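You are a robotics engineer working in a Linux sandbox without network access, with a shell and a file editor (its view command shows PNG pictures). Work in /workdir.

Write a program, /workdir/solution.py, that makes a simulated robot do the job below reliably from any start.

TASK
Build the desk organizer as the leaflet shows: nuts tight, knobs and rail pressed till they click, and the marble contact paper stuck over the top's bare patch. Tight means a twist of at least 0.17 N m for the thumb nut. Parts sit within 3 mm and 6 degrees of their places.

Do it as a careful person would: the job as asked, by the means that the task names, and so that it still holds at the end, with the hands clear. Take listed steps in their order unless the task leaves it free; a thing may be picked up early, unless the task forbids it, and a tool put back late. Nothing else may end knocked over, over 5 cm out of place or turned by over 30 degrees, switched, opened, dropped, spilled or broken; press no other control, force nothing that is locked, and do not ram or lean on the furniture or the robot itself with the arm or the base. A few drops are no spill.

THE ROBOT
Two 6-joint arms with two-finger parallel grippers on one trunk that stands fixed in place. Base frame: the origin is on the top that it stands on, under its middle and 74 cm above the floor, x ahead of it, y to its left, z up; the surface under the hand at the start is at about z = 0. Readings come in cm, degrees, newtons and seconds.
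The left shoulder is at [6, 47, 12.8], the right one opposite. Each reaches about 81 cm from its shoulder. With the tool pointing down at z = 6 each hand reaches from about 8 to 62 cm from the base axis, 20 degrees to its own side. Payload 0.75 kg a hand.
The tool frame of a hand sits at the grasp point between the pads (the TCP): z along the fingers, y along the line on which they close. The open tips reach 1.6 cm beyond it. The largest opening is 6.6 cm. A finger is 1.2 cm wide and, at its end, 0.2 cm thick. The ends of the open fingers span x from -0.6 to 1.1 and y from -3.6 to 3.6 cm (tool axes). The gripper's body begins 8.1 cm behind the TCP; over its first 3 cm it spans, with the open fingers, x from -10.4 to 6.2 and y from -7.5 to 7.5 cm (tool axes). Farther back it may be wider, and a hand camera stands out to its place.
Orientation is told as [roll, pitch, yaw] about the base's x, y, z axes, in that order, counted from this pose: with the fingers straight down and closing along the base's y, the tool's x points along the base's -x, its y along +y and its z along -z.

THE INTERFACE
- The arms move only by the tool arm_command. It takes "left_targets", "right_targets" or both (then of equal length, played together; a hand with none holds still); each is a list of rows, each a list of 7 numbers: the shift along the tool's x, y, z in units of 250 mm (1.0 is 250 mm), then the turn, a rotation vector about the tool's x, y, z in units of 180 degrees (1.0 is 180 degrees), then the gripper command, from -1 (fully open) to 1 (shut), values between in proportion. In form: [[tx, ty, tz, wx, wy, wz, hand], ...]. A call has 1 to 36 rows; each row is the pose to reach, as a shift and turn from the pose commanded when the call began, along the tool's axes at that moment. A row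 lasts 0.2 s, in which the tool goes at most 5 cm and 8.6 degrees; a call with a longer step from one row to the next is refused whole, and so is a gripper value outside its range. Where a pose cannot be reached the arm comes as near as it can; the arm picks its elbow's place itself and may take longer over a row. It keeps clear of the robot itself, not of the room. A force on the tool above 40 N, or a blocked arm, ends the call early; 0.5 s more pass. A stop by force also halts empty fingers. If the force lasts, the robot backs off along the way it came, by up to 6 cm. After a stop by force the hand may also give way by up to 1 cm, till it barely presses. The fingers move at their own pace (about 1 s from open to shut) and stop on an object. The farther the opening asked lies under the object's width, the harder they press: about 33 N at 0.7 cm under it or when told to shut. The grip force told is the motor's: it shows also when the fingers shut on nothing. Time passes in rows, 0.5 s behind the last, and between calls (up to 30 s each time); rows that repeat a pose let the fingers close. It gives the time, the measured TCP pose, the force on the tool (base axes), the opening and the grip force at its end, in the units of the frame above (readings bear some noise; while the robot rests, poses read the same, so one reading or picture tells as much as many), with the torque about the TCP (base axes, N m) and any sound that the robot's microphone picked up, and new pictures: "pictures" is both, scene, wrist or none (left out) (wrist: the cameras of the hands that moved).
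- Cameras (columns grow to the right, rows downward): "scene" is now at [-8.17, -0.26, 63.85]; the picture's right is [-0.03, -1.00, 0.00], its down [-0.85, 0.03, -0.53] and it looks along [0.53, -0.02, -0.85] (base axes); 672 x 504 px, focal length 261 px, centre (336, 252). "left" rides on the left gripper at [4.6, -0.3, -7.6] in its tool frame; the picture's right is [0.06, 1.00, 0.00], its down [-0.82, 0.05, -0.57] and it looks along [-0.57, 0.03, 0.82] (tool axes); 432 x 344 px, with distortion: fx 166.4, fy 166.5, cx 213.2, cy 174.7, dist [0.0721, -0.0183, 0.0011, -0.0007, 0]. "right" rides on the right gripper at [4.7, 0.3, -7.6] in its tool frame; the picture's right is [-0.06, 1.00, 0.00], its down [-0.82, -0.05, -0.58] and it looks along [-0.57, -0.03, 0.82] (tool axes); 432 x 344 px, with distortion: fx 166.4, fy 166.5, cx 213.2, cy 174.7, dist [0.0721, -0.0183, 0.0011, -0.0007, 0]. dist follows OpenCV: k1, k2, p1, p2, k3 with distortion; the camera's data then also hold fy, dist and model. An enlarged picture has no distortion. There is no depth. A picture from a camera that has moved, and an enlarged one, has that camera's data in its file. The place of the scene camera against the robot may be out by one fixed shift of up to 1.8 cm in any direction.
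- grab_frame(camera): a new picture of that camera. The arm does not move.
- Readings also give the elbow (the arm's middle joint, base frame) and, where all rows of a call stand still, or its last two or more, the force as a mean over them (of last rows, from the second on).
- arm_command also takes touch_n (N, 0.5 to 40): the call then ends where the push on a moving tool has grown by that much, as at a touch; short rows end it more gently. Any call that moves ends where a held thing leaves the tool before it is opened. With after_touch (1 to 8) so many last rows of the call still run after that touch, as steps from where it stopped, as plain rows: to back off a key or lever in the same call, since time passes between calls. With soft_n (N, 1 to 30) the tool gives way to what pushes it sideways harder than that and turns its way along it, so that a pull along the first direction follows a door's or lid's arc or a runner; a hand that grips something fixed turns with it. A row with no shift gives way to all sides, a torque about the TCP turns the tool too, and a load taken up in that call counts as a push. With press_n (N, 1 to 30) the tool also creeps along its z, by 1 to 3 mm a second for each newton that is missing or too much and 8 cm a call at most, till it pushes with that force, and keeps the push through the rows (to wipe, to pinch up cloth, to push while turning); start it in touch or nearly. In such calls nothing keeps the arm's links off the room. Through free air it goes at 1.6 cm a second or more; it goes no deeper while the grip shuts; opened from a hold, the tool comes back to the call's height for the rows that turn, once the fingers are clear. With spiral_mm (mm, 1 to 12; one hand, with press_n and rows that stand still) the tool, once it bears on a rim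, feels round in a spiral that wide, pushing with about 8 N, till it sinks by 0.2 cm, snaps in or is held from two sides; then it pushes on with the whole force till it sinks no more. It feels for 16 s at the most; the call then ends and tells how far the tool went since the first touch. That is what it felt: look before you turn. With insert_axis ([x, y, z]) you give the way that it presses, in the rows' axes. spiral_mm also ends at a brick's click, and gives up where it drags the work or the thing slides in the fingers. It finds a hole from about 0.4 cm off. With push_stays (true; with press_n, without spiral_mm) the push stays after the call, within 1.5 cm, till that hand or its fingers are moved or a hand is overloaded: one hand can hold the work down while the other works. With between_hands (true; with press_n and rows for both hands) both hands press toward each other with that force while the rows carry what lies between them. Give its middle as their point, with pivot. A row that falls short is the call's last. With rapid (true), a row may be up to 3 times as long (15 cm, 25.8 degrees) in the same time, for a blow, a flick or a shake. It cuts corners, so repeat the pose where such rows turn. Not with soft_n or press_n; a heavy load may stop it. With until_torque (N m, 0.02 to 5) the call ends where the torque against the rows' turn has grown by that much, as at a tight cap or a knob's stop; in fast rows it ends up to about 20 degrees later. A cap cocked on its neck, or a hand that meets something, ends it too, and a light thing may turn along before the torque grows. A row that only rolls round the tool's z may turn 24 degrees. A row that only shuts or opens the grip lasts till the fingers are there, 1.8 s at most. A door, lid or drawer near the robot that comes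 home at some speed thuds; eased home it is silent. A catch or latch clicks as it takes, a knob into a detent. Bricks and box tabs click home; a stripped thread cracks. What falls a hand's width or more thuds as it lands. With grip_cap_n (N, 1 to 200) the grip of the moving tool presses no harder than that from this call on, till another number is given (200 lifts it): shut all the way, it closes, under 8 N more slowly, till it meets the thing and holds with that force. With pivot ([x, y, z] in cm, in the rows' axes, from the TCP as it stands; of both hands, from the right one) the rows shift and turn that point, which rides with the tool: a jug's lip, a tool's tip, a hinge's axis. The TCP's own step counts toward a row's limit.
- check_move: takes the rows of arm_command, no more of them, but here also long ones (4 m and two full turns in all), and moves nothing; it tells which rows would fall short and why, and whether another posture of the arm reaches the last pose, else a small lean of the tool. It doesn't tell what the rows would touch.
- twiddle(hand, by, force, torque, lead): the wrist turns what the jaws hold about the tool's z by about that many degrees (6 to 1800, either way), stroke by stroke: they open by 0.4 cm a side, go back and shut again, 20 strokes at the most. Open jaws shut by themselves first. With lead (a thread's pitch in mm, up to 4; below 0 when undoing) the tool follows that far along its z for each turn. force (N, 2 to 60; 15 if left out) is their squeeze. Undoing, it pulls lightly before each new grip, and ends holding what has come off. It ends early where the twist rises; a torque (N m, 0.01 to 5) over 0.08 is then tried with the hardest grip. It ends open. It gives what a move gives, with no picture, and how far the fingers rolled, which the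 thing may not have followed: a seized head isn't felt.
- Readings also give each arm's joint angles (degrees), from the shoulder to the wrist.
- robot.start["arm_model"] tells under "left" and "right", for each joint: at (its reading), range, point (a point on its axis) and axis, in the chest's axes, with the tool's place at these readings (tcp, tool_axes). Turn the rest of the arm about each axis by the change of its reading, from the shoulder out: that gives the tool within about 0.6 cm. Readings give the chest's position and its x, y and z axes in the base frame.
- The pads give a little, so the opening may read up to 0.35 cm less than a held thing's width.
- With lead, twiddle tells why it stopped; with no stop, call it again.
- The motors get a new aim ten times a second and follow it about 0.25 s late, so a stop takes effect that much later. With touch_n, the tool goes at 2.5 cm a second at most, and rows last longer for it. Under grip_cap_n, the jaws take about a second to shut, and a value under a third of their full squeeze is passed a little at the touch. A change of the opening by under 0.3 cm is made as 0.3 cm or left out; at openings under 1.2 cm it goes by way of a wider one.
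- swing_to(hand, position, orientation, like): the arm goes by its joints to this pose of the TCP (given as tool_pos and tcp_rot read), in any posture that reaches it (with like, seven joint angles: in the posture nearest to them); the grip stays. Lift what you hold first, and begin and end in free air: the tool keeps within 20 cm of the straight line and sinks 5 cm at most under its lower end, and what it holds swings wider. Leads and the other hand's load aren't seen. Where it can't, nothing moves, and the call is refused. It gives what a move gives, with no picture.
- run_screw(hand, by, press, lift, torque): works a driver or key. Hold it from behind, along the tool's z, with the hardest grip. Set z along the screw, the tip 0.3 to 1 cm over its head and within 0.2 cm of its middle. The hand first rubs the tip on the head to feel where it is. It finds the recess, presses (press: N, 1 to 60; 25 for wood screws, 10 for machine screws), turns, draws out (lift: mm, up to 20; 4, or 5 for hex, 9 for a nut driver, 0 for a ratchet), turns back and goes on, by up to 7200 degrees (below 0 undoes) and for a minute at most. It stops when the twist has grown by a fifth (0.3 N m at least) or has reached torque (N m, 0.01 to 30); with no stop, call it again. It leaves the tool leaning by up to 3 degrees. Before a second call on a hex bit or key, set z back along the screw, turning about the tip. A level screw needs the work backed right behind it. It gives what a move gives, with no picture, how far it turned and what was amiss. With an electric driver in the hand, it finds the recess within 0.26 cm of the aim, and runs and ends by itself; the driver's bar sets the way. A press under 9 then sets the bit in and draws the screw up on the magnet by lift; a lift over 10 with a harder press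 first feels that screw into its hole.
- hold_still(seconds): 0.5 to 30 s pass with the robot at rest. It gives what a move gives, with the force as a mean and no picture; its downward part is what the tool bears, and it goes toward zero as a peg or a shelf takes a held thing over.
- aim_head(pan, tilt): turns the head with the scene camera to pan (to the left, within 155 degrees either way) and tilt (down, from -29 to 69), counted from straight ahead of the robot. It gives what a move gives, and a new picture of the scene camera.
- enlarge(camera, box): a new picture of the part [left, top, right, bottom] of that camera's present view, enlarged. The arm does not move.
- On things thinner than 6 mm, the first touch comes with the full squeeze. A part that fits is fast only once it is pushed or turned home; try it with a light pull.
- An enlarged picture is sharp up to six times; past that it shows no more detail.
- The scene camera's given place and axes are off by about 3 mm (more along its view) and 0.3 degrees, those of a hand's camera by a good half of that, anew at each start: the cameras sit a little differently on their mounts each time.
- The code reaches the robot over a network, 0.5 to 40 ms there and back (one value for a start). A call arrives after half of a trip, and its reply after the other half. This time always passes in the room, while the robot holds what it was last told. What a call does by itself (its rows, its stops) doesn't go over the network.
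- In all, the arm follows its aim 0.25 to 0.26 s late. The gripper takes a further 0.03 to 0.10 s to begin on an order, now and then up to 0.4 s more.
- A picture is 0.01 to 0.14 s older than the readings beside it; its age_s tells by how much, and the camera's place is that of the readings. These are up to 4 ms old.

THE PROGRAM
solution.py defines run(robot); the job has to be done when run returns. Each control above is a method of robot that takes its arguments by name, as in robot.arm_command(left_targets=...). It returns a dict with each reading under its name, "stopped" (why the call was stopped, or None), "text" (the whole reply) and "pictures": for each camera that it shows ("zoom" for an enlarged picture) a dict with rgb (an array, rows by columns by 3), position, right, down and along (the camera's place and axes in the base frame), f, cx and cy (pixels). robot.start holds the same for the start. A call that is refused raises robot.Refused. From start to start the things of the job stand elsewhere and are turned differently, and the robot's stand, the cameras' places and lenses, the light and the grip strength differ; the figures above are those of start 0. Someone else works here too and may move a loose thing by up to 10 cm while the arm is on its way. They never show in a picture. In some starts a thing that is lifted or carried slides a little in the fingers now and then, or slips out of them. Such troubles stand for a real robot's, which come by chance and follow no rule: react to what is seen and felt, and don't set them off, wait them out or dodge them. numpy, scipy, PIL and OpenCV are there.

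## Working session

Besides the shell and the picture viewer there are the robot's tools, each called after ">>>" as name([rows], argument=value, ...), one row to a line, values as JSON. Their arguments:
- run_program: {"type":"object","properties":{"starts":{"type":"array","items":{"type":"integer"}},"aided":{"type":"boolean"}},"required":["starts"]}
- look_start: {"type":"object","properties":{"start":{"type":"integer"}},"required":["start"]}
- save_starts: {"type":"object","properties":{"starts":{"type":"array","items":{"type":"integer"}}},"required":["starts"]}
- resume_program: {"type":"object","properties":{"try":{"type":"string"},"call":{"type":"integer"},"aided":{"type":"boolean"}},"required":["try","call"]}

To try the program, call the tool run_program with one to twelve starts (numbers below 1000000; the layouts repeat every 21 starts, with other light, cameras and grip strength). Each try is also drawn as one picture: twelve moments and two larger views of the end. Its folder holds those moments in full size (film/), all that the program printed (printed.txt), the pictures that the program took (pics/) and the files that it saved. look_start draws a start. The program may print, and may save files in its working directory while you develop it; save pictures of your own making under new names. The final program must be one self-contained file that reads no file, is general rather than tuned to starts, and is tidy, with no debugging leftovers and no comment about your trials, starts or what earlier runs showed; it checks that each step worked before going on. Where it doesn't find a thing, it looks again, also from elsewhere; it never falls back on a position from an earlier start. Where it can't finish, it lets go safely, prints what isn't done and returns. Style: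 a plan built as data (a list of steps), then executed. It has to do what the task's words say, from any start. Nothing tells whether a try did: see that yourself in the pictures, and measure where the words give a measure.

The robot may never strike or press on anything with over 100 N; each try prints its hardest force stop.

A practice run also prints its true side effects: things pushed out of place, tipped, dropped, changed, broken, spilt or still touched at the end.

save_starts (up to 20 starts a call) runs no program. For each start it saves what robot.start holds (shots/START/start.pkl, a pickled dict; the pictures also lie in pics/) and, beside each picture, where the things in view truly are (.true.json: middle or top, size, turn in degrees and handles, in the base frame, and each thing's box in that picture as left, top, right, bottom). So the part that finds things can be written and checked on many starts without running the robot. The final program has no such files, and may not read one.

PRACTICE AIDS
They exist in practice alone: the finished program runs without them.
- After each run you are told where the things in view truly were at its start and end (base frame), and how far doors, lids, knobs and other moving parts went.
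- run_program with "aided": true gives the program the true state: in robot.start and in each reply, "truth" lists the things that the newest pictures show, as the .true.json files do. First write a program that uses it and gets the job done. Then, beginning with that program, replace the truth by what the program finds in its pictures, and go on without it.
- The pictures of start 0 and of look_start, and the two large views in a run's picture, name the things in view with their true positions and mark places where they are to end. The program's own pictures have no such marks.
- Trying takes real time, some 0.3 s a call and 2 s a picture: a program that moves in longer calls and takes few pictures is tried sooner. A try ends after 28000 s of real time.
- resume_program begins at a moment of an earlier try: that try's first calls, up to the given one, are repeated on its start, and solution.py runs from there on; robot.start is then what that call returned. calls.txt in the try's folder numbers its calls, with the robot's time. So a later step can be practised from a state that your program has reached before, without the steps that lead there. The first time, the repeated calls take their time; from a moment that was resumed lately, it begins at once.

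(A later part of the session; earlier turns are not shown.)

```bash
cd /workdir; cat src/d_arm.py
```

```text
from c_parts import *


# ----------------------------------------------------------------------------
# One arm: its calibration, its bulk, and moves that make up for sag and friction.
# ----------------------------------------------------------------------------

OPEN = 6.6
PAD = np.array([0.3, 0.0, 0.8])
TIP = np.array([0.35, 0.0, 1.6])
CORNERS = np.array(list(itertools.product((-1, 1), repeat=3)), float)
# A finger in sections: z, x from, x to, and its inner and outer face counted from the pad.
FINGER = np.array([[1.6, -0.2, 0.85, 0.0, 0.25], [0.6, -0.6, 1.1, 0.0, 0.6], [-1.5, -1.3, 1.5, 0.2, 1.5],
                   [-4.5, -2.6, 2.5, 0.4, 2.6], [-6.5, -3.4, 2.9, 0.4, 2.9], [-8.1, -2.6, 2.4, 0.4, 2.9]])
# The rest of the hand, as boxes from corner to corner: slide, camera, camera mount and wrist.
HAND_BOXES = np.array([[[-2.8, -7.5, -11.3], [3.0, 7.5, -8.1]], [[3.0, -1.4, -9.8], [6.2, 1.4, -7.2]],
                       [[-10.4, -2.6, -15.5], [-2.8, 2.6, -10.0]], [[-3.0, -2.8, -23.0], [2.8, 2.8, -11.3]]])


class Trouble(Exception):
    """A step did not go as meant."""


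def finger_points(opening, side, levels=FINGER[:, 0]):
    low, high, inner, outer = (np.interp(-levels, -FINGER[:, 0], FINGER[:, k]) for k in range(1, 5))
    return np.concatenate([np.column_stack([x, side * (opening / 2 + y), levels])
                           for x in (low, (low + high) / 2, high) for y in (inner, outer)])


HAND_POINTS = np.concatenate([grid_points(low, high, 1.9) for low, high in HAND_BOXES])


@functools.lru_cache(maxsize=None)
def hand_points(opening):
    """Points all over the hand, and the room that each of them needs."""
    levels = np.array([1.6, 1.1, 0.6, 0.0, -0.7, -1.5, -2.4, -3.4, -4.5, -5.5, -6.5])
    fingers = np.concatenate([finger_points(opening, side, levels) for side in (-1, 1)])
    return np.concatenate([fingers, HAND_POINTS]), np.append(0.025 * (1.6 - fingers[:, 2]), [0.8] * len(HAND_POINTS))


def beam(a, b, half_width):
    """The box around a link from a to b."""
    return frame((a + b) / 2, b - a, cross(EZ, b - a) + 1e-6), np.array([half_width, half_width, norm(b - a) / 2])


def tolerance(axis, across, along, angle):
    """Weights for errors in a pose: one for so many cm across or along an axis, or for so many degrees."""
    weights = np.diag([1 / across] * 3 + [1 / angle] * 3)
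    weights[:3, :3] += np.outer(axis, axis) * (1 / along - 1 / across)
    return weights


class Arm:
    # Unknowns of the calibration: joint offsets, shift and tilt of the arm's foot, pose of its camera.
    SPREAD = np.array([1.2, 0.6, 0.5, 3.5, 2.5, 2.5, 0.25, 0.25, 0.25, 0.1, 0.1, 0.17, 0.17, 0.25, 0.17, 0.17, 0.17])
    # Degrees by which each joint trails its command: through friction, and per newton metre of weight.
    BAND = np.array([0.2, 0.55, 0.3, 0.08, 0.06, 0.27])
    GIVE = np.array([0.35, 0.16, 0.16, 0.7, 0.45, 1.0])
    REST = np.array([-20.0, -25.0, 92.0, 0.0, 110.0, 0.0])

    def __init__(self, robot, name):
        self.robot, self.name = robot, name
        start = robot.start
        self.kin = Kinematics(start["arm_model"][name], np.array(start["chest position"]))
        self.errors = np.zeros(len(self.SPREAD))
        self.held = self.hold = self.exit = None
        self.heard = ""
        self.read(start)
        self.mount = inv(self.kin.forward(self.q)) @ camera_pose(start["pictures"][name])
        self.opening = OPEN
        self.forget_aim()

    # -- where it is --

    def read(self, reply):
        axes = Rotation.from_euler("xyz", reply[self.name + "_tcp_rot"], degrees=True).as_matrix()
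        self.q = np.array(reply[self.name + "_joint angles"], float)[Kinematics.JOINTS]
        finer = self.kin.nearest(pose(reply[self.name + "_tool_pos"], axes) @ TOOL_DOWN, self.q)
        if finer is not None and np.abs(finer - self.q).max() < 3:
            self.q = finer
        self.width = reply[self.name + "_grip_width"]
        self.heard += " ".join(line for line in reply["text"].splitlines() if line.startswith("heard"))
        self.tool = self.tool_at(self.q)
        if self.held:
            self.held.pose = self.tool @ self.held.grasp

    def foot(self, errors):
        return twist(np.append(errors[6:11], 0))

    def tool_at(self, q, errors=None):
        errors = self.errors if errors is None else errors
        return self.foot(errors) @ self.kin.forward(q + errors[:6])

    def camera_in_hand(self, errors=None):
        return self.mount @ twist((self.errors if errors is None else errors)[11:])

    def postures(self, T, margin=5.0):
        found = [q - self.errors[:6] for q in self.kin.postures(inv(self.foot(self.errors)) @ T, margin)]
        return [q for q in found if q[2] > 22 and self.kin.slack(q) > margin / 2]

    def solve(self, T, near, within=100):
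        """The joint angles for a pose close to the posture near, or None."""
        found = [q for q in self.postures(T, 1.0) if np.abs(q - near).max() < within]
        return min(found, key=lambda q: norm(q - near), default=None)

    def follow(self, poses, q):
        """Joint angles along straight lines through the poses, or None where they cannot be reached."""
        path, last = [], self.tool_at(q)
        for T in poses:
            distance, angle = gap(last, T)
            count = int(max(distance / 2.5, angle / 8)) + 1
            for k in range(count):
                q = self.solve(blend(last, T, (k + 1) / count), q)
                if q is None:
                    return None
                path.append(q)
            last = T
        return path

    def links(self, q):
        _, points, _ = self.kin.chain(q + self.errors[:6])
        return [beam(points[1], points[2], 4.5), beam(points[2], points[3], 3.6)]

    def boxes(self):
        """The boxes that the arm fills now."""
        reach = self.width / 2 + 2.5
        corners = [*HAND_BOXES, [[-2.6, -reach, -8.1], [2.5, reach, -1.5]],
                   [[-1, 1.3 - reach, -1.5], [1.3, reach - 1.3, 1.6]]]
        return [(self.tool @ pose(np.mean(c, axis=0)), np.ptp(c, axis=0) / 2) for c in corners] + self.links(self.q)

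    # -- moving --

    def sag(self, q):
        tool, points, axes = self.kin.chain(q)
        centres = np.array([(points[1] + 2 * points[2]) / 3, 0.4 * points[2] + 0.6 * points[3],
                            points[3] + 9 * tool[:3, 2]])
        weights = np.array([7.8, 7.2, 7.4]) * (np.arange(6)[:, None] <= [1, 2, 4])
        levers = (weights[..., None] * (centres - points[:, None])).sum(axis=1) / 100
        return -self.GIVE * (axes[:, 0] * levers[:, 1] - axes[:, 1] * levers[:, 0])

    def forget_aim(self):
        """After a call that chose its own way, the last command is taken to be where the arm rests."""
        self.goal, self.side, self.bias = self.q.copy(), np.zeros(6), np.zeros(6)
        self.aim = self.kin.forward(self.q - self.sag(self.q))
        self.aim_known = False

    def send(self, aims, **options):
        """One call with these commanded poses as its rows."""
        grip = float(np.clip(1 - 2 * self.opening / OPEN, -1, 1))
        rows = [(twist_of(inv(self.aim) @ T) / [25, 25, 25, 180, 180, 180]).tolist() + [grip] for T in aims]
        reply = self.robot.arm_command(**{self.name + "_targets": rows}, **options)
        self.aim = aims[-1]
        self.read(reply)
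        if reply["stopped"] or "press_n" in options:
            self.forget_aim()
        if "now the measured one" in (reply["stopped"] or ""):
            self.aim = self.kin.forward(self.q)
        return reply

    def play(self, path, speed=22.0, rest=0, exact=False, **options):
        """Runs through a list of joint angles at speed cm/s at most."""
        aims, place = [], self.kin.forward(self.goal)
        path, lengths = np.array([self.goal, *path]), [0.0]
        for before, q in zip(path, path[1:]):
            last, place = place, self.kin.forward(q)
            distance, angle = gap(last, place)
            lengths.append(lengths[-1] + max(distance / (0.2 * speed), angle / 7.5, np.abs(q - before).max() / 10, 1e-6))
            lengths[-1] = np.ceil(lengths[-1]) if exact else lengths[-1]
        for length in np.linspace(0, lengths[-1], int(np.ceil(lengths[-1])) + 1)[1:]:
            q = np.array([np.interp(length, lengths, column) for column in path.T])
            self.side = np.clip(self.side + (q - self.goal) / 0.03, -1, 1)
            self.bias *= np.exp(-np.abs(q - self.goal).max() / 30)
            self.goal = q
            last, aim = aims[-1] if aims else self.aim, self.kin.forward(q - self.sag(q) + self.BAND * self.side + self.bias)
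            distance, angle = gap(last, aim)
            count = int(max(distance / 4.9, angle / 8.5)) + 1
            aims += [blend(last, aim, (k + 1) / count) for k in range(count)]
        aims += aims[-1:] * rest
        for first in range(0, len(aims), 36):
            reply = self.send(aims[first:first + 36], **options)
            if reply["stopped"] and not options:
                raise Trouble(f"the {self.name} arm was stopped: {reply['stopped']}")
            if reply["stopped"]:
                break
        return reply

    def swing(self, q):
        aim = self.kin.forward(q - self.sag(q))
        angles = Rotation.from_matrix((aim @ TOOL_DOWN)[:3, :3]).as_euler("xyz", degrees=True)
        self.read(self.robot.swing_to(hand=self.name, position=aim[:3, 3].tolist(), orientation=angles.tolist(),
                                      like=np.insert(q, 2, 0).tolist()))
        self.forget_aim()
        self.goal, self.aim, self.aim_known = q.copy(), aim, True

    def move(self, *poses, speed=10.0, **options):
        """Goes in straight lines through the poses."""
        path = self.follow(poses, self.goal)
        if path is None:
            raise Trouble(f"the {self.name} arm does not reach that far")
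        return self.play(path, speed, exact=True, **options)

    def levers(self, point):
        """Shift of a point of the tool, and turn of the tool, for a degree at each joint."""
        jacobian = self.kin.jacobian(self.q + self.errors[:6])
        jacobian[:3] += np.radians(np.cross(jacobian[3:].T, self.tool[:3, :3] @ point)).T
        return jacobian

    def surest_step(self, change, point, weights):
        """The joint step for a small change of pose that leaves the least to the joints' friction."""
        choices, levers, wanted = [], weights @ self.levers(point), weights @ change
        for moved in itertools.product((0, 1), (0, 1), (0, 1), (1,), (1,), (0, 1)):
            effect = levers * moved
            step = np.linalg.solve(effect.T @ effect + 0.3 * np.eye(6), effect.T @ wanted)
            doubt = (0.03 + 0.3 * self.BAND * (step * self.side < 0)) * norm(effect, axis=0)
            choices.append((norm(wanted - effect @ step) ** 2 + doubt @ doubt, step))
        return min(choices, key=lambda choice: choice[0])[1]

    def settle(self, T, point, weights, tries=4):
        """Nudges the arm till a point of the tool is where the pose T puts it."""
        for _ in range(tries):
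            miss = np.concatenate([apply(T, point) - apply(self.tool, point), rotvec_of(T @ inv(self.tool))])
            self.bias = np.clip(self.bias + self.goal - self.q, -1.5, 1.5)
            self.goal = self.q.copy()
            if np.abs(weights @ miss).max() < 1:
                return
            self.play([self.q + self.surest_step(miss, point, weights)], rest=1)

    def nudge(self, point, changes, weights):
        """Shifts a point of the tool and turns the tool by a few small amounts, all counted from the present goal."""
        steps = [self.surest_step(np.resize(np.append(change, [0] * 3), 6), point, weights) for change in changes]
        self.play([self.goal + step for step in steps], speed=2, exact=True)

    def push(self, point, force, rows=4):
        """Winds up the joints so that a point of the tool pushes with this force; the next move ends it."""
        wind = self.GIVE * (force @ self.levers(point)[:3]) / np.radians(100)
        aim = self.kin.forward(self.q - self.sag(self.q) + self.bias + wind + self.BAND * np.clip(10 * wind, -1, 1))
        self.goal = self.q.copy()
        return self.send([blend(self.aim, aim, (k + 1) / rows) for k in range(rows)])

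    def roll(self, angle, step=22.0, **options):
        """Turns the hand about its own axis."""
        count = int(abs(angle) / step) + 1
        self.goal[5] += self.kin.sense * angle
        self.side[5] = np.sign(self.kin.sense * angle)
        return self.send([self.aim @ turn(EZ, angle * (k + 1) / count) for k in range(count)], **options)

    def grip(self, opening, **options):
        self.opening = opening
        self.send([self.aim] * 2, **options)
        return self.width
```

```bash
cd /workdir; cat src/e_shop.py
```

```text
from d_arm import *


# ----------------------------------------------------------------------------
# The desk as the program knows it: cameras, calibration, parts, and free ways between them.
# ----------------------------------------------------------------------------

FOUND = 0.62
DESK_TOP = (shift(z=-50.35), [200, 200, 50])


def distances(points, places, halves, radii=0.0):
    """For each box, how far the nearest of the points is outside it."""
    places, halves = np.asarray(places), np.asarray(halves)
    over = np.abs(places[:, :3, :3].transpose(0, 2, 1) @ (points.T - places[:, :3, 3:])) - halves[..., None]
    return (norm(np.maximum(over, 0), axis=1) + np.minimum(over.max(axis=1), 0) - radii).min(axis=1)


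def on_desk(x):
    return np.array([x[0], x[1], 0, 0, 0, x[2]])


def nudged(T, six):
    """A pose shifted and turned about its own origin, in the desk's axes."""
    return pose(T[:3, 3] + six[:3], rotation(six[3:]) @ T[:3, :3])


class Desk:
    SCENE_SPREAD = np.array([1.1, 1.1, 1.1, 0.3, 0.3, 0.3])

    def __init__(self, robot):
        self.robot = robot
        self.left, self.right = self.arms = Arm(robot, "left"), Arm(robot, "right")
        self.parts = []
        self.fixtures = [(pose(arm.kin.shoulder * [1, 1, 0]), half) for arm in self.arms for half in ([11, 11, 2], [7.5, 7.5, 16])]
        self.fixtures += [(np.eye(4), [6, 6, 4.5]), (np.eye(4), [3.8, 3.8, 11]), beam(8 * EZ - EX, 64 * EZ - 14 * EX, 2.3)]
        self.base = None
        self.scene = robot.start["pictures"]["scene"]
        self.scene_errors = np.zeros(6)
        self.lenses = {arm.name: robot.start["pictures"][arm.name] for arm in self.arms}
        self.whites = {name: np.ones(3) for name in ("scene", "left", "right")}

    def other(self, arm):
        return self.right if arm is self.left else self.left

    def of_kind(self, *kinds):
        return [part for part in self.parts if part.kind in kinds]

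    def loose(self, *kinds):
        return [part for part in self.of_kind(*kinds) if part.seat is None]

    def seated(self, kind, seat):
        """The part of this kind that sits nearest to a seat."""
        return min((part for part in self.of_kind(kind) if part.seat is not None), key=lambda part: gap(part.seat, seat)[0])

    def set_base(self, place):
        self.base.pose = place
        for part in self.parts:
            if part.seat is not None:
                part.pose = place @ part.seat

    # -- pictures --

    def scene_pose(self, errors=None):
        return nudged(camera_pose(self.scene), self.scene_errors if errors is None else errors)

    def look(self, points, arm=None, border=1.0):
        """An enlarged picture of these points, from a hand's camera or else from the scene camera."""
        name, lens = (arm.name, self.lenses[arm.name]) if arm else ("scene", self.scene)
        camera = arm.tool @ arm.camera_in_hand() if arm else self.scene_pose()
        size = np.array(lens["rgb"].shape[1::-1], float)
        seen = apply(inv(camera), points)
        depth = np.maximum(seen[:, 2:], 2.0)
        low, high = (np.clip([lens["cx"], lens["cy"]] + lens["f"] * (seen[:, :2] + edge) / depth, 0, size)
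                     for edge in (-border, border))
        low, high = low.min(axis=0), high.max(axis=0)
        half = size / 2 * max(((high - low) / size).max(), 1 / 7)
        middle = np.clip((low + high) / 2, half, size - half)
        box = np.concatenate([middle - half, middle + half]).round().astype(int).tolist()
        view = View(self.robot.enlarge(camera=name, box=box)["pictures"]["zoom"], camera, self.whites[name])
        self.mask_arms(view, arm)
        return view

    def mask_arms(self, view, owner):
        view.masked = np.zeros(view.rgb.shape[:2], np.uint8)
        for arm in self.arms:
            levels = FINGER[:4 if arm is owner else None, 0]
            pieces = [apply(arm.tool, finger_points(arm.width, side, levels)) for side in (-1, 1)]
            if arm is not owner:
                boxes = arm.boxes()
                pieces += [apply(place, CORNERS * half) for place, half in boxes[:4] + boxes[6:]]
            for piece in pieces:
                seen = apply(inv(view.pose), piece)
                if seen[:, 2].min() > 1:
                    cv2.fillConvexPoly(view.masked, cv2.convexHull(view.pixels(seen).astype(np.int32)), 1)
        view.masked = cv2.dilate(view.masked, np.ones((7, 7), np.uint8))

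    def blocks(self, *but, margin=0.1):
        return [box for part in self.parts if part not in but for box in part.shape.blocks(part.pose, margin)]

    def measure(self, views, doubts):
        """Corrects the poses of parts (part: by how many cm it may be out). Tells how much of each outline was found."""
        RECORD(self, views, doubts)
        places, spread, groups = [], [], []
        x = np.zeros(6 * (len(doubts) + len(views)))
        for k, (part, doubt) in enumerate(doubts.items()):
            own, holder = slice(6 * k, 6 * k + 6), self.holder(part)
            swing = min(np.degrees(1.3 * doubt / np.ptp(part.shape.rows[:, 0], axis=0).max()), 25)
            if holder:
                pad = holder.tool @ pose(PAD)
                places.append(lambda x, own=own, pad=pad, rest=inv(pad) @ part.pose: pad @ twist(x[own]) @ rest)
                spread += [doubt / 2, 0.05, doubt / 2, 0.7, swing, 0.7]
                spans = {6 * k: doubt, 6 * k + 2: doubt, 6 * k + 4: swing}
            else:
                places.append(lambda x, own=own, before=part.pose: nudged(before, x[own]))
                loose = [doubt / 2, 3, 3] if part.seat is not None else [0.05, 1, 1] if part.kind in PANELS else [0.02] * 3
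                spread += [doubt, doubt, *loose, 0.01 if part.kind in ROUND else swing]
                spans = {6 * k: doubt, 6 * k + 1: doubt} | ({} if part.kind in ROUND else {6 * k + 5: swing})
            groups.append([Sighting(view, part.shape, places[-1], lambda x, n=n, view=view: view.pose @ twist(x[n:n + 6]),
                                    self.blocks(part), COLOURS.get(part.kind), [*range(6 * k, 6 * k + 6), *range(n, n + 6)])
                           for n, view in zip(itertools.count(6 * len(doubts), 6), views)])
            if doubt > 0.3:
                x = scan(groups[-1], x, spans, doubt)
        for view in views:
            spread += [0.01] * 3 + [0.03] * 3 if view is views[0] else [0.07] * 3 + [0.15] * 3
        x, _ = fit(sum(groups, []), spread, (0.4, 0.2, 0.1), x)
        SHOW(sum(groups, []), x)
        supports = [sum(s.support * s.count for s in group) / (sum(s.count for s in group) + 3) for group in groups]
        for k, (part, place, support) in enumerate(zip(doubts, places, supports)):
            note('  measure', part.kind, support, [s.count for s in groups[k]], x[6 * k:6 * k + 6])
            if support > FOUND:
                self.put(part, place(x))
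        return supports

    def holder(self, part):
        return next((arm for arm in self.arms if arm.held is part), None)

    def put(self, part, place):
        """Notes that a part is at this pose."""
        part.pose = place
        if self.holder(part):
            part.grasp = inv(self.holder(part).tool) @ place
        elif part is self.base:
            self.set_base(place)
        elif part.seat is not None:
            part.seat = inv(self.base.pose) @ place

    # -- calibration --

    def camera_for(self, numbers, arm, q):
        if arm is None:
            return self.scene_pose(numbers[34:40])
        errors = numbers[:17] if arm is self.left else numbers[17:34]
        return arm.camera_in_hand(errors) if q is None else arm.tool_at(q, errors) @ arm.camera_in_hand(errors)

    def adjust(self, records, base):
        """Fits the errors of both arms and all cameras to what the cameras saw of the base and the fingers."""
        spread = np.concatenate([Arm.SPREAD, Arm.SPREAD, self.SCENE_SPREAD, [3, 3, 3]])
        numbers = np.concatenate([self.left.errors, self.right.errors, self.scene_errors,
                                  (self.base.pose - base)[:2, 3], [wrap(yaw_of(self.base.pose) - yaw_of(base))]])

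        def miss(record, numbers):
            arm, q, seen, weight = record
            place = np.eye(4) if arm and q is None else nudged(base, on_desk(numbers[40:]))
            return weight @ twist_of(inv(place @ seen) @ self.camera_for(numbers, arm, q))

        for round_ in range(3):
            information, pull = np.diag(spread ** -2.0), -numbers / spread ** 2
            for record in records:
                now, jacobian = miss(record, numbers), np.zeros((6, len(numbers)))
                own = {self.left: range(17), self.right: range(17, 34), None: range(34, 40)}[record[0]]
                for k in [*own, 40, 41, 42]:
                    jacobian[:, k] = (miss(record, numbers + 1e-2 * np.eye(len(numbers))[k]) - now) / 1e-2
                trust = 1 / (1 + now @ now / 12) if round_ or record is not records[-1] else 1
                information += trust * jacobian.T @ jacobian
                pull -= trust * jacobian.T @ now
            numbers = numbers + np.linalg.solve(information, pull)
        self.left.errors, self.right.errors, self.scene_errors = numbers[:17], numbers[17:34], numbers[34:40]
        for arm in self.arms:
            arm.tool = arm.tool_at(arm.q)
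        self.set_base(nudged(base, on_desk(numbers[40:])))
        return [float(norm(miss(record, numbers))) for record in records]

    def locate_camera(self, view, shape, place, spread, reach, blocks=()):
        """The camera's pose against a shape that it sees, a weight for errors in it, and the fit's support."""
        sighting = Sighting(view, shape, lambda x: place, lambda x: view.pose @ twist(x), list(blocks))
        swivel = np.degrees(reach / norm((place - view.pose)[:3, 3]))
        sighting.colour = green if shape is self.base.shape else None
        x = scan([sighting], np.zeros(6), {3: swivel, 4: swivel, 5: swivel}, reach)
        sighting.colour = None
        x, information = fit([sighting], spread, np.geomspace(reach / 2, 0.05, 6), x)
        floor = np.diag(np.square([0.02, 0.02, 0.02, 0.06, 0.06, 0.1]))
        weight = np.linalg.cholesky(np.linalg.inv(np.linalg.inv(information + 1e-3 * np.eye(6)) + floor)).T
        return inv(place) @ view.pose @ twist(x), weight, sighting.support

    def viewpoints(self, arm):
        """Postures from which the hand's camera sees the base, as unlike each other as can be."""
        found = []
        for heading, tilt, spin, distance in itertools.product(range(0, 360, 45), (12, 32, 50), (0, 90, 180, 270), (13, 20)):
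            T = turn(EZ, heading) @ turn(EY, tilt) @ turn(EZ, spin) @ TOOL_DOWN
            T = pose(apply(self.base.pose, [0, 0, DECK]), T) @ shift(-1, 0, -distance)
            found += [q for q in arm.postures(T, 12) if 25 < q[4] and abs(q[3]) < 60 and abs(q[5]) < 110
                      and T[2, 3] > 11 and self.room(arm, [q]) > 3.5]
        scale = np.array([2, 1.5, 1, 1.5, 1.2, 0.5])
        chosen = [min(found, key=lambda q: norm((q - arm.q) * scale))]
        while len(chosen) < 6:
            chosen.append(max(found, key=lambda q: min(norm((q - c) * scale) for c in chosen)))
        tour = chosen[:1]
        for _ in range(5):
            tour.append(min((c for c in chosen if not any(c is t for t in tour)), key=lambda c: np.abs(c - tour[-1]).max()))
        return tour

    def calibrate(self):
        base, shape = self.base.pose, self.base.shape
        before = self.scene_pose()
        view = self.look(self.base.corners())
        records = [(None, None, *self.locate_camera(view, shape, base, [3] * 6, 2.0, self.blocks(self.base))[:2])]
        for arm in self.arms:
            for q in self.viewpoints(arm):
                self.travel(arm, q, rest=2)
                known = sum(record[0] is arm for record in records)
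                if known == 0:
                    view = self.look(apply(arm.tool, FINGERS.rows[:, 0]), arm, 0.3)
                    view.pose, view.masked = arm.camera_in_hand(), None
                    records.append((arm, None, *self.locate_camera(view, FINGERS, np.eye(4), Arm.SPREAD[11:], 0.4)[:2]))
                view = self.look(self.base.corners(), arm, 1.5)
                seen, weight, support = self.locate_camera(view, shape, self.base.pose, [1.5] * 3 + [5] * 3,
                                                           3.5 if known < 4 else 1.5, self.blocks(self.base))
                if support > 0.7:
                    records.append((arm, arm.q, seen, weight))
                    misses = self.adjust(records, base)
                    note('cal', arm.name, round(support, 2), np.round(misses, 1))
            self.travel(arm, Arm.REST)
        for part in self.parts:
            if part is not self.base:
                eye, ray = self.scene_pose()[:3, 3], (self.scene_pose() @ inv(before))[:3, :3] @ (part.pose - before)[:3, 3]
                part.pose = pose(eye + ray * (part.pose[2, 3] - eye[2]) / ray[2], part.pose)
        note('errors', self.left.errors, self.right.errors, self.scene_errors)

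    def watch(self, arm, points, side, clear=3.0):
        """Brings a hand's camera to where it sees these points, if it can be from along the line side."""
        middle = points.mean(axis=0)
        distance = np.clip(2 * norm(points - middle, axis=1).max(), 23, 28)
        blocks = self.other(arm).boxes() + self.blocks(self.other(arm).held, margin=-0.1)
        options = []
        for heading, rise in itertools.product(range(0, 360, 20), (25, 40, 55)):
            outward = (turn(EZ, heading) @ turn(EY, -rise))[:3, 0]
            cost = 4 * behind_boxes(points, middle + distance * outward, blocks).mean() - 3 * abs(outward @ side)
            for flip, far in itertools.product((1, -1), (1.0, 1.3)):
                camera = frame(middle + far * distance * outward, -outward, flip * np.cross(outward, EZ))
                T = camera @ turn(EY, 12) @ pose(-arm.mount[:3, 3])
                options += [(cost + far + abs(q[3]) / 90 + (q[4] < 15), q) for q in arm.postures(T, 8)]
        for _, q in sorted(options, key=lambda option: option[0])[:60]:
            if self.room(arm, [q], OPEN) > clear:
                self.travel(arm, q, OPEN, rest=1)
                return True
        return False

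    # -- free ways --

    def clearances(self, arm, path, opening=None, load=None, but=(), partner=True):
        """How near the hand, its load and the forearm come to each part along a path of joint angles; None is the rest."""
        local, radii = hand_points(arm.width if opening is None else opening)
        if load is not None:
            local, radii = np.concatenate([local, load]), np.append(radii, np.zeros(len(load)))
        radii = np.append(radii, [3.8] * 12)
        spans = [4] * 12 + [12, 8 if load is None else 4 + norm(load, axis=1).max()]
        rows = [(None, *box) for box in [DESK_TOP] + self.fixtures + (self.other(arm).boxes() if partner else [])]
        rows += [(part, *box) for part in self.parts if part is not arm.held and part not in but
                 and (part.kind != "paper" or part.seat is None)
                 for box in part.shape.blocks(part.pose, 0.0)]
        owners, places, halves = (np.array(column) for column in zip(*rows))
        least = np.full(len(rows), 5.0)
        for q in path:
            tool, joints, _ = arm.kin.chain(q + arm.errors[:6])
            tool, elbow = arm.foot(arm.errors) @ tool, joints[2]
            spine = np.concatenate([np.linspace(elbow, apply(tool, [0, 0, -20]), 12), apply(tool, [[0, 0, -11], [0, 0, -3]])])
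            points = np.concatenate([apply(tool, local), spine[:12]])
            near = distances(spine, places, halves, spans) < least
            least[near] = np.minimum(least[near], distances(points, places[near], halves[near], radii))
        return {owners[k]: least[k] for k in np.argsort(-least)}

    def room(self, arm, path, opening=None, load=None):
        return min(self.clearances(arm, path, opening, load).values())

    def travel(self, arm, q, opening=None, rest=0):
        """Takes the arm to a posture by its joints, over whatever is in between."""
        arm.exit = None
        if not arm.aim_known:
            with contextlib.suppress(self.robot.Refused):
                arm.swing(arm.q)
        if opening is not None:
            arm.opening = opening
        widest = max(arm.width, arm.opening)
        load = arm.held.bulk(arm.held.grasp) if arm.held else None
        start = arm.goal
        count = int(max(np.abs(q - start).max() / 6, gap(arm.tool, arm.tool_at(q))[0] / 2.5)) + 1
        shares = np.linspace(0, 1, count + 1)[:, None]
        straight = start + shares * (q - start)
        ends = [min(self.room(arm, [end], widest, load), 3.0) - 0.3 for end in (start, q)]
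        places = np.array([arm.tool_at(p)[:3, 3] for p in straight])
        wanted = np.minimum(2.7, np.minimum(ends[0] + 0.2 * norm(places - places[0], axis=1),
                                            ends[1] + 0.2 * norm(places - places[-1], axis=1)))
        raises = np.zeros(count + 1)
        for k in range(1, count):
            while self.room(arm, [straight[k] - raises[k] * np.eye(6)[1]], widest, load) < wanted[k]:
                raises[k] += 3
                if raises[k] > 45:
                    raise Trouble(f"the {arm.name} arm finds no free way")
        steps = np.abs(np.arange(count + 1) - np.arange(count + 1)[:, None])
        raises = (raises - 2.5 * np.maximum(steps - 1, 0)).max(axis=1)
        arm.play([*(straight - raises[:, None] * np.eye(6)[1]), q], rest=rest)
        if np.abs(arm.q - q).max() > 6:
            note('posture missed', arm.q, q)
            arm.swing(q)


def SHOW(*_):
    pass


RECORD = SHOW


def note(*words):
    print(*(np.round(w, 2) if isinstance(w, (np.ndarray, float)) else w for w in words))
```

```bash
cd /workdir; cat src/f_plan.py src/g_skills.py
```

```text
from e_shop import *


# ----------------------------------------------------------------------------
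# Ways to hold each part, and the choice among them.
# ----------------------------------------------------------------------------

@dataclass(eq=False)
class Hold:
    """The tool's pose in a part's frame, the part's width there, and how far the fingers open for it."""
    tool: np.ndarray
    width: float
    opening: float
    cost: float


def fan(point, inward, closing, width, play, leans, cost=0.0):
    """Holds with the pads at a point of a part, leaning about the line on which they close."""
    return [Hold(frame(point, rotation(lean * closing) @ inward, side * closing) @ pose(-PAD), width,
                 min(width + play, OPEN), cost + (lean / 45) ** 2) for lean in leans for side in (-1, 1)]


def spins(count):
    return [turn(EZ, 360 * k / count) for k in range(count)]


def touches(point, way, leans):
    """Shut fingers with their tips on a point of a part, which they are to push along way."""
    holds = []
    for lean, spin, roll in itertools.product(leans, spins(12), spins(4)):
        T = frame(point, way, np.roll(way, 1)) @ spin @ turn(EY, lean) @ roll
        reach = 0.45 * abs(way @ T[:3, 0]) + 0.2 * abs(way @ T[:3, 1])
        holds.append(Hold(pose(-reach * way) @ T @ pose(-TIP), 0.0, 0.0, (lean / 45) ** 2))
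    return holds


LEANS = range(-60, 61, 15)
PAPER_PITCH = 18
HOLDS = {
    "base": [h for k in (-1, 1) for spin in spins(12)[:6]
             for h in fan([MIDDLE + k * STUD_X, 0, 3.2], -EZ, spin[:3, 1], 0.6, 2.0, [0], 3 - 3 * k)],
    "upright": [h for x in (-2.5, 0, 2.5) for h in fan([x, 0, 1.5], -EZ, EY, 0.8, 1.4, LEANS, 0.5 * abs(x))],
    "back": [h for x in (-4, 0, 4) for h in fan([x, 0, 1.8], -EZ, EY, 0.4, 0.9, LEANS, 0.1 * abs(x))],
    "top": [h for x in (-4, 0, 4) for h in fan([x, 4.6, 0], -EY, EZ, 0.8, 0.8, LEANS, 0.1 * abs(x))],
    "nut": [Hold(frame([0, 0, 2.2], -EZ, EY), 2.5, 3.8, 0.0)] + fan([0, 0, 1.55], -EZ, EY, 2.5, 1.5, (15, 30, 45, 60), 0.5),
    "paper": [Hold(shift(x, -2.8) @ turn(EZ, yaw) @ turn(EX, -PAPER_PITCH) @ h.tool, 0.3, 1.4, 0.3 * abs(x) + (yaw / 45) ** 2)
              for x in (-3, 0, 3) for yaw in LEANS for h in fan([0, 0, 0], EY, EZ, 0, 0, [0])],
    "rail": [h for x in (-4, 0, 4) for h in fan([x, 0, 3.8], -EZ, EY, 0.6, 1.6, LEANS, 0.2 * abs(x))]
    + [h for x in (-4, 0, 4) for k in (-1, 1) for lean in LEANS
       for h in fan([x, k * (0.8 * np.cos(np.radians(lean)) + 0.5 * np.sin(np.radians(abs(lean))) - 0.35), 3.8],
                    -k * EY, EZ, 0.6, 1.6, [lean], 1 + 0.2 * abs(x))],
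    "drawer": fan([0, 0, 4.2], -EZ, EY, 4.7, 1.8, LEANS) + fan([0, 1.3, 4.4], -EY, EZ, 0.9, 1.2, range(-45, 46, 15))
    + [h for x in (-3.3, 3.3) for h in fan([x, 0.8, 1.0], -EY, EX, 0.4, 1.4, (20, 30, 40), 1.5)],
    "knob": fan([0, 0, 2.15], -EZ, EY, 1.8, 1.5, (0, 15, 30, 45, 55)),
    "tall cup": fan([0, 0, 7.6], -EZ, EY, 4.4, 1.2, range(0, 61, 15)),
    "short cup": fan([0, 0, 3.3], -EZ, EY, 4.4, 1.2, range(0, 61, 15)),
}
ALIKE = {kind: spins(24 if kind in ROUND else 2 if kind in ("upright", "back", "rail") else 1) for kind in SHAPES}
UP = [shift(z=1.5), shift(z=3.5)]


def page(angle, height=0.0):
    """The paper turned up about its far edge."""
    return shift(z=height) @ turn_about(PAPER_EDGE, EX, -angle)


# Where, counted from its seat, a part is let go, and the moves by which it comes there.
ENTRIES = {
    "top": ([shift(z=1.2) @ turn(EX, 11)], UP),
    "paper": ([shift(z=1.8)], [page(15, 1), page(30, 1), page(45, 2)]),
    "drawer": ([shift(0, 0.15, 3.9), shift(0, 0.15, 6.2)], [shift(z=3.5), shift(z=7.5)]),
}


@dataclass(eq=False)
class Site:
    """Poses in which a part may be taken or left, the best first, and the moves by which it goes from there."""
    places: list
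    way: list = field(default_factory=lambda: UP)
    holds: list = None
    beside: bool = False


def seat_site(kind, place):
    offsets, way = ENTRIES.get(kind, (spins(1), UP))
    return Site([place @ offset for offset in offsets], [place @ move @ inv(place) for move in way],
                HOLDS[kind][:1 if kind == "nut" else None])


@dataclass(eq=False)
class Stop:
    """An arm with a part at the place where it takes or leaves it, and the loose parts that are in its way."""
    arm: Arm
    hold: Hold
    place: np.ndarray
    spin: np.ndarray
    way: list
    q: np.ndarray
    cost: float
    blockers: list = None

    @property
    def tool(self):
        return self.place @ self.hold.tool

    def shadow(self):
        """Boxes over the part of the desk that lies under the hand."""
        return [(pose(apply(self.tool, [0, 0, -z])), np.array([8.0, 8.0, 40.0])) for z in (2, 10, 18, 26)]


def strain(arm, q):
    """How awkward a posture is: near a limit, stretched out, with a straight or twisted wrist."""
    return (max(1 - arm.kin.slack(q) / 25, 0) + max(2.5 - q[2] / 20, 0) + max(2.5 - abs(q[4]) / 10, 0)
            + (q[3] / 130) ** 2 + (q[5] / 250) ** 2 + 0.5 * (q[4] < 0))


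def best_stop(desk, arm, part, hold, site, limit):
    """The easiest way for an arm to have a part in this hold at a site, or None if all cost more than limit."""
    stops = [Stop(arm, hold, place @ spin, spin, site.way, q, strain(arm, q) + rank / len(site.places))
             for rank, place in enumerate(site.places) for spin in (ALIKE[part.kind] if hold.width else spins(1))
             for q in arm.postures(place @ spin @ hold.tool)]
    best = None
    for stop in sorted(stops, key=lambda stop: stop.cost):
        if stop.cost >= limit:
            break
        path = [stop.q]
        for T in [stop.tool @ shift(z=-3)] + [move @ stop.tool for move in stop.way]:
            path.append(None if path[-1] is None else arm.solve(T, path[-1], 60))
        if path[-1] is None:
            continue
        rooms = {}
        load = part.bulk(inv(hold.tool)) if part.seat is None and gap(stop.place, part.pose)[0] > 0.1 else None
        for piece in (path[:1], path[1:]):
            found = list(desk.clearances(arm, piece, hold.opening, None, [part], site.beside).items())
            if load is not None:
                fixed = [other for other in desk.parts if other is part or other.seat is not None or other.kind not in SMALL]
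                found += [(other, room - 1) for other, room in desk.clearances(arm, piece, hold.opening, load, fixed, False).items() if other]
            for other, room in found:
                rooms[other] = min(room, rooms.get(other, room))
            stop.blockers = [other for other, room in rooms.items() if room < 0.1]
            if not set(stop.blockers) <= set(desk.loose(*SMALL)):
                break
        else:
            stop.cost += 2 * ramp(min(room for room in rooms.values() if room >= 0.1), 0.9, 0.1) + 4 * len(stop.blockers)
            if stop.cost < limit:
                best, limit = stop, stop.cost - 0.15
    return best


def all_stops(desk, part, site, arms, leeway):
    """The best stop for each arm and hold, as far as it comes within leeway of the very best."""
    stops, limit = [], 18.0
    for hold, arm in itertools.product(sorted(site.holds or HOLDS[part.kind], key=lambda hold: hold.cost), arms):
        stop = hold.cost < limit and best_stop(desk, arm, part, hold, site, limit - hold.cost)
        if stop:
            stop.cost += hold.cost
            stops.append(stop)
            limit = min(limit, stop.cost + leeway)
    return sorted(stops, key=lambda stop: stop.cost)


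def free_spots(desk, part, near, count, avoid=()):
    """Sites on the bare desk where a part can be put down, those first that are nearest to all the points near."""
    spots = np.array(list(itertools.product(np.arange(8, 48, 1.5), np.arange(-42, 36, 1.5), [1.0])))
    places, halves = (np.array(column) for column in zip(*desk.blocks(part), *desk.fixtures, *avoid))
    rooms = np.array([distances(spot[None], places, halves).min() for spot in spots]) - np.ptp(BULK[part.kind], axis=0).min() / 2
    costs = np.max([norm(spots[:, :2] - point[:2], axis=1) for point in near], axis=0) + 10 * ramp(rooms, 8, 1)
    turns = [spin @ stance for stance in STANCES.get(part.kind, spins(1)) for spin in spins(1 if part.kind in ROUND else 18)]
    sites, open_ = [], rooms > 1.5
    while open_.any() and len(sites) < count:
        spot = spots[np.argmin(np.where(open_, costs, np.inf))]
        free = [T for T in shift(*spot[:2]) @ turns if distances(part.bulk(T), places, halves).min() > 1.2]
        sites += [Site(free)] if free else []
        open_ &= norm(spots - spot, axis=1) > (4 + len(sites) / 3 if free else 2)
    return sites


def direct_leg(desk, part, takes, end):
    """The cost of the best way from one of the takes straight to the end, and its two stops."""
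    best = (25.0, None, None)
    for take in takes:
        leave = best_stop(desk, take.arm, part, take.hold, end, best[0] - take.cost - 0.15)
        if leave:
            best = (take.cost + leave.cost, take, leave)
    return best


def best_leg(desk, part, end):
    """The cost of taking a part to the end, the first two stops of that route, and whether they are all."""
    takes = all_stops(desk, part, Site([part.pose]), desk.arms, 9.0)
    best = (*direct_leg(desk, part, takes, end), True)
    leaves = all_stops(desk, part, end, desk.arms, 2.5) if best[0] > 4 and part.kind in (*SMALL, "base") else []
    for take, leave in sorted(itertools.product(takes, leaves), key=lambda pair: pair[0].cost + pair[1].cost)[:12]:
        cost = take.cost + leave.cost + 3.0
        if cost + 1.0 < best[0]:
            near = [stop.arm.kin.shoulder * [1, 0.25, 0] + 8 * EX for stop in (take, leave)]
            for spot in free_spots(desk, part, near, 7):
                down = best_stop(desk, take.arm, part, take.hold, spot, min(best[0] - cost - 0.5, 4))
                again = down and best_stop(desk, leave.arm, part, leave.hold, spot, min(best[0] - cost - 0.5, 4))
                for place in spot.places if again else ():
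                    again = best_stop(desk, leave.arm, part, leave.hold, Site([place]), min(best[0] - cost - 0.3, 4))
                    down = again and best_stop(desk, take.arm, part, take.hold, Site([place]), min(best[0] - cost - again.cost, 4))
                    if down:
                        best = (cost + down.cost + again.cost, take, down, False)
    return best
from f_plan import *


# ----------------------------------------------------------------------------
# Taking parts up, carrying them, and lining them up with their seats.
# ----------------------------------------------------------------------------

def approach(desk, stop, T, opening=None):
    """Travels to a pose in free air next to a stop; the hand returns there if anything goes wrong."""
    path = stop.arm.follow([T], stop.q)
    if path is None:
        raise Trouble(f"the {stop.arm.name} arm does not reach that far")
    desk.travel(stop.arm, path[-1], opening, rest=1)
    stop.arm.exit = T


def retire(desk, arm):
    if np.abs(arm.q - Arm.REST).max() > 5:
        desk.travel(arm, Arm.REST)


def pick(desk, part, stop):
    arm, hold = stop.arm, stop.hold
    desk.put(part, stop.place)
    retire(desk, desk.other(arm))
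    approach(desk, stop, stop.tool @ shift(z=-8 if part is desk.base else -3.5), min(hold.opening + 1.5, OPEN))
    if desk.measure([desk.look(part.corners(), eye, 1.5) for eye in (arm, None)], {part: 1.0})[0] < FOUND:
        raise Trouble(f"the {part.kind} is not where it was")
    T = part.pose @ hold.tool
    arm.opening = hold.opening
    arm.move(T @ shift(z=-3), T, speed=6)
    arm.settle(T, PAD, tolerance(T[:3, 2], 0.08, 0.15, 0.7), 2)
    width = arm.grip(0.0)
    note('  gripped', part.kind, width, twist_of(inv(T) @ arm.tool))
    if abs(width - hold.width + 0.1) > 0.3:
        arm.grip(hold.opening)
        raise Trouble(f"the fingers missed the {part.kind}")
    part.grasp = twist(twist_of(inv(arm.tool) @ T) * [1, 0, 1, 0, 1, 0]) @ inv(hold.tool)
    if part.kind == "paper":
        part.grasp = turn_about(PAD, EX, PAPER_PITCH * np.sign(hold.tool[2, 1])) @ part.grasp
    part.seat, arm.held, arm.hold, arm.exit = None, part, hold, lifted(T, 3.5)
    arm.move(arm.exit, speed=6)


def let_go(arm):
    arm.held = arm.exit = None
    arm.grip(arm.hold.opening)
    arm.move(arm.tool @ shift(z=-8 if arm.hold in HOLDS["base"] else -3), speed=6)


def set_down(desk, part, stop):
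    arm = stop.arm
    approach(desk, stop, lifted(stop.place, 3.5) @ inv(part.grasp))
    desk.measure([desk.look(part.corners(), eye, 1.5) for eye in (arm, None)], {part: 0.8})
    T = stop.place @ inv(part.grasp)
    arm.move(lifted(T, 0.4), speed=5)
    arm.settle(lifted(T, 0.3), PAD, tolerance(EZ, 0.2, 0.1, 0.7), 2)
    arm.nudge(PAD, [-0.45 * EZ], tolerance(EZ, 0.03, 0.1, 0.7))
    let_go(arm)
    desk.put(part, stop.place)


def work_space(place):
    """The box round the base, at this pose, that is to stay free of loose parts."""
    return place @ shift(y=-6), np.array([17.0, 15.0, 30.0])


def park(desk, part, avoid):
    """Puts a part, held or not, on a free spot outside these boxes."""
    arm = desk.holder(part)
    takes = [] if arm else [take for take in all_stops(desk, part, Site([part.pose]), desk.arms, 4) if not take.blockers]
    for spot, take in itertools.product(free_spots(desk, part, [part.pose[:3, 3]], 20, avoid), takes[:10] or [None]):
        down = (take or arm) and best_stop(desk, take.arm if take else arm, part, (take or arm).hold, spot, 5.0)
        if down and not down.blockers:
            note('park', part.kind, part.pose[:2, 3], down.place[:2, 3])
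            if take:
                pick(desk, part, take)
            return set_down(desk, part, down)
    raise Trouble(f"the {part.kind} cannot be put out of the way")


def fetch(desk, kind, site):
    """Gets a loose part of this kind into a hold in which it can be left at the site. Gives the part and that stop."""
    avoid = [work_space(site.places[0] if kind == "base" else desk.base.pose)]
    for arm in desk.arms:
        if arm.held:
            fits = arm.held.kind == kind and arm.hold in site.holds
            leave = fits and best_stop(desk, arm, arm.held, arm.hold, site, 9.0)
            if leave and not leave.blockers:
                return arm.held, leave
            park(desk, arm.held, avoid)
    for _ in range(8):
        legs = [(*best_leg(desk, part, site), part) for part in desk.loose(kind)]
        cost, take, leave, direct, part = min(legs, key=lambda leg: leg[0], default=[None] * 5)
        if take is None:
            raise Trouble(f"no {kind} is in sight and within reach")
        note('leg', kind, direct, take.arm.name, cost, take.hold.cost, take.q, leave.q, [p.kind for p in take.blockers + leave.blockers])
        if take.blockers or leave.blockers:
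            avoid += [box for stop in (take, leave) if stop.blockers for box in stop.shadow()]
            park(desk, (take.blockers + leave.blockers)[0], avoid)
            continue
        pick(desk, part, take)
        if direct:
            return part, leave
        set_down(desk, part, leave)
    raise Trouble(f"the {kind} cannot be brought into a good hold")


def reach_for(desk, part, holds, way=(), arms=None, lead=np.eye(4)):
    """Brings an empty hand next to the easiest of these holds on a seated part, and gives that stop."""
    stops = all_stops(desk, part, Site([part.pose], list(way), holds, beside=bool(arms)), arms or desk.arms, 0.0)
    if not stops:
        raise Trouble(f"the {part.kind} is out of reach")
    stop = stops[0]
    note('reach', part.kind, stop.arm.name, stop.cost, stop.q, [p.kind for p in stop.blockers])
    if not arms:
        for blocker in stop.blockers:
            park(desk, blocker, [work_space(desk.base.pose), *stop.shadow()])
        retire(desk, desk.other(stop.arm))
    approach(desk, stop, lead @ stop.tool @ shift(z=-3), stop.hold.opening)
    return stop


def press(arm, point, way, forces):
    """Pushes harder and harder till a snap is heard. Tells whether it was."""
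    arm.heard = ""
    for force in forces:
        reply = arm.push(point, force * way)
        note('  press', force, arm.tool[:3, 3], reply[arm.name + '_contact_force'], arm.heard)
        if "snap" in arm.heard or "click" in arm.heard:
            return True
    return False


def check_seat(desk, part, place, most=0.28):
    """Raises Trouble unless the part, as it was last seen, is at this pose."""
    distance, tilt = gap(place, part.pose)[0], angle_between(place[:3, 2], part.pose[:3, 2])
    note('  sits', part.kind, twist_of(inv(place) @ part.pose))
    if distance > most or tilt > 5.5:
        raise Trouble(f"the {part.kind} sits {10 * distance:.0f} mm and {tilt:.0f} degrees off its place")


class Fitting:
    """A part that is fetched and held before its seat on a host. Offsets count in the seat's axes."""

    def __init__(self, desk, kind, host, seat):
        site = seat_site(kind, host.pose @ seat)
        self.part, self.stop = fetch(desk, kind, site)
        self.desk, self.host, self.arm, self.seat = desk, host, self.stop.arm, seat @ self.stop.spin
        self.helper, self.eyes = desk.other(self.arm), [self.arm, None]
        retire(desk, self.helper)
        approach(desk, self.stop, site.way[-1] @ self.stop.tool)

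    @property
    def place(self):
        return self.host.pose @ self.seat

    def tool(self, offset=np.eye(4)):
        return self.place @ offset @ inv(self.part.grasp)

    def offset(self, point=(0, 0, 0)):
        return apply(inv(self.place) @ self.part.pose, point) - point

    def watch(self, points, side):
        """Lets the other hand look on as well, if it can."""
        self.focus = apply(self.place, points)
        if self.desk.watch(self.helper, self.focus, side):
            self.eyes[1] = self.helper

    def look(self, doubt=0.3, border=3.5):
        views = [self.desk.look(self.focus, eye, border) for eye in self.eyes]
        for doubt in (doubt, 0.9, 1.8):
            if min(self.desk.measure(views, {self.desk.base: 0.6 * doubt, self.host: 0.6 * doubt, self.part: doubt})[-2:]) > FOUND:
                return note('  seen', twist_of(inv(self.place) @ self.part.pose))
        raise Trouble(f"the {self.part.kind} or its seat is not to be seen")

    def line_up(self, offset, across, angle=0.6, point=(0, 0, 0)):
        T = self.tool(offset)
        if gap(T, self.arm.tool)[0] > 0.35:
            self.arm.move(T, speed=5)
        self.arm.settle(T, apply(self.part.grasp, point), tolerance(self.place[:3, 2], across, 0.1, angle))
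        note('  lined', twist_of(inv(self.place @ offset) @ self.part.pose))

    def hover(self, height, across=0.035, angle=0.6, border=3.5):
        """Holds the part that high over its seat, lined up by eye."""
        self.arm.move(self.tool(shift(z=height + 0.8)), rest=1)
        self.watch(self.part.corners(shift(z=height)), self.place[:3, 0] if self.part.kind == "rail" else self.arm.tool[:3, 1])
        for doubt in (0.6, 0.3):
            self.look(doubt, border)
            self.line_up(shift(z=height), across, angle)

    def feel_in(self, rim, depth, wiggle=0.0):
        """Lowers the part along its z onto the rim of its hole and circles there till it has sunk by depth."""
        axes, tip = self.place[:3, :3], self.part.grasp[:3, 3]
        weights = tolerance(axes[:, 2], 0.03, 0.1, 0.3 if wiggle else 2.0)
        self.arm.nudge(tip, [axes[:, 2] * (rim - 0.5 - self.offset()[2])], weights)
        for radius in (0.1, 0.17, 0.24, 0.32):
            note('  feel', self.offset())
            if self.offset()[2] < rim - depth:
                break
            home = -self.offset() * [1, 1, 0] - 0.07 * EZ
            angles = np.radians(np.arange(0, 361, 45))
            circle = [np.append(axes @ (home + radius * np.array([np.cos(a), np.sin(a), 0])),
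                                wiggle * np.sin(2 * a) * axes[:, 2]) for a in angles]
            self.arm.nudge(tip, circle + [axes @ home], weights)
        note('  felt', self.offset())
        if self.offset()[2] > rim - depth:
            raise Trouble(f"the {self.part.kind} did not find its way in")

    def release(self, offset=np.eye(4)):
        """Notes that the part now rests on the organizer, this far from its seat."""
        self.arm.held = None
        self.part.seat = inv(self.desk.base.pose) @ self.place @ offset
        self.desk.set_base(self.desk.base.pose)

    def let_go(self, offset=np.eye(4)):
        self.release(offset)
        let_go(self.arm)
```

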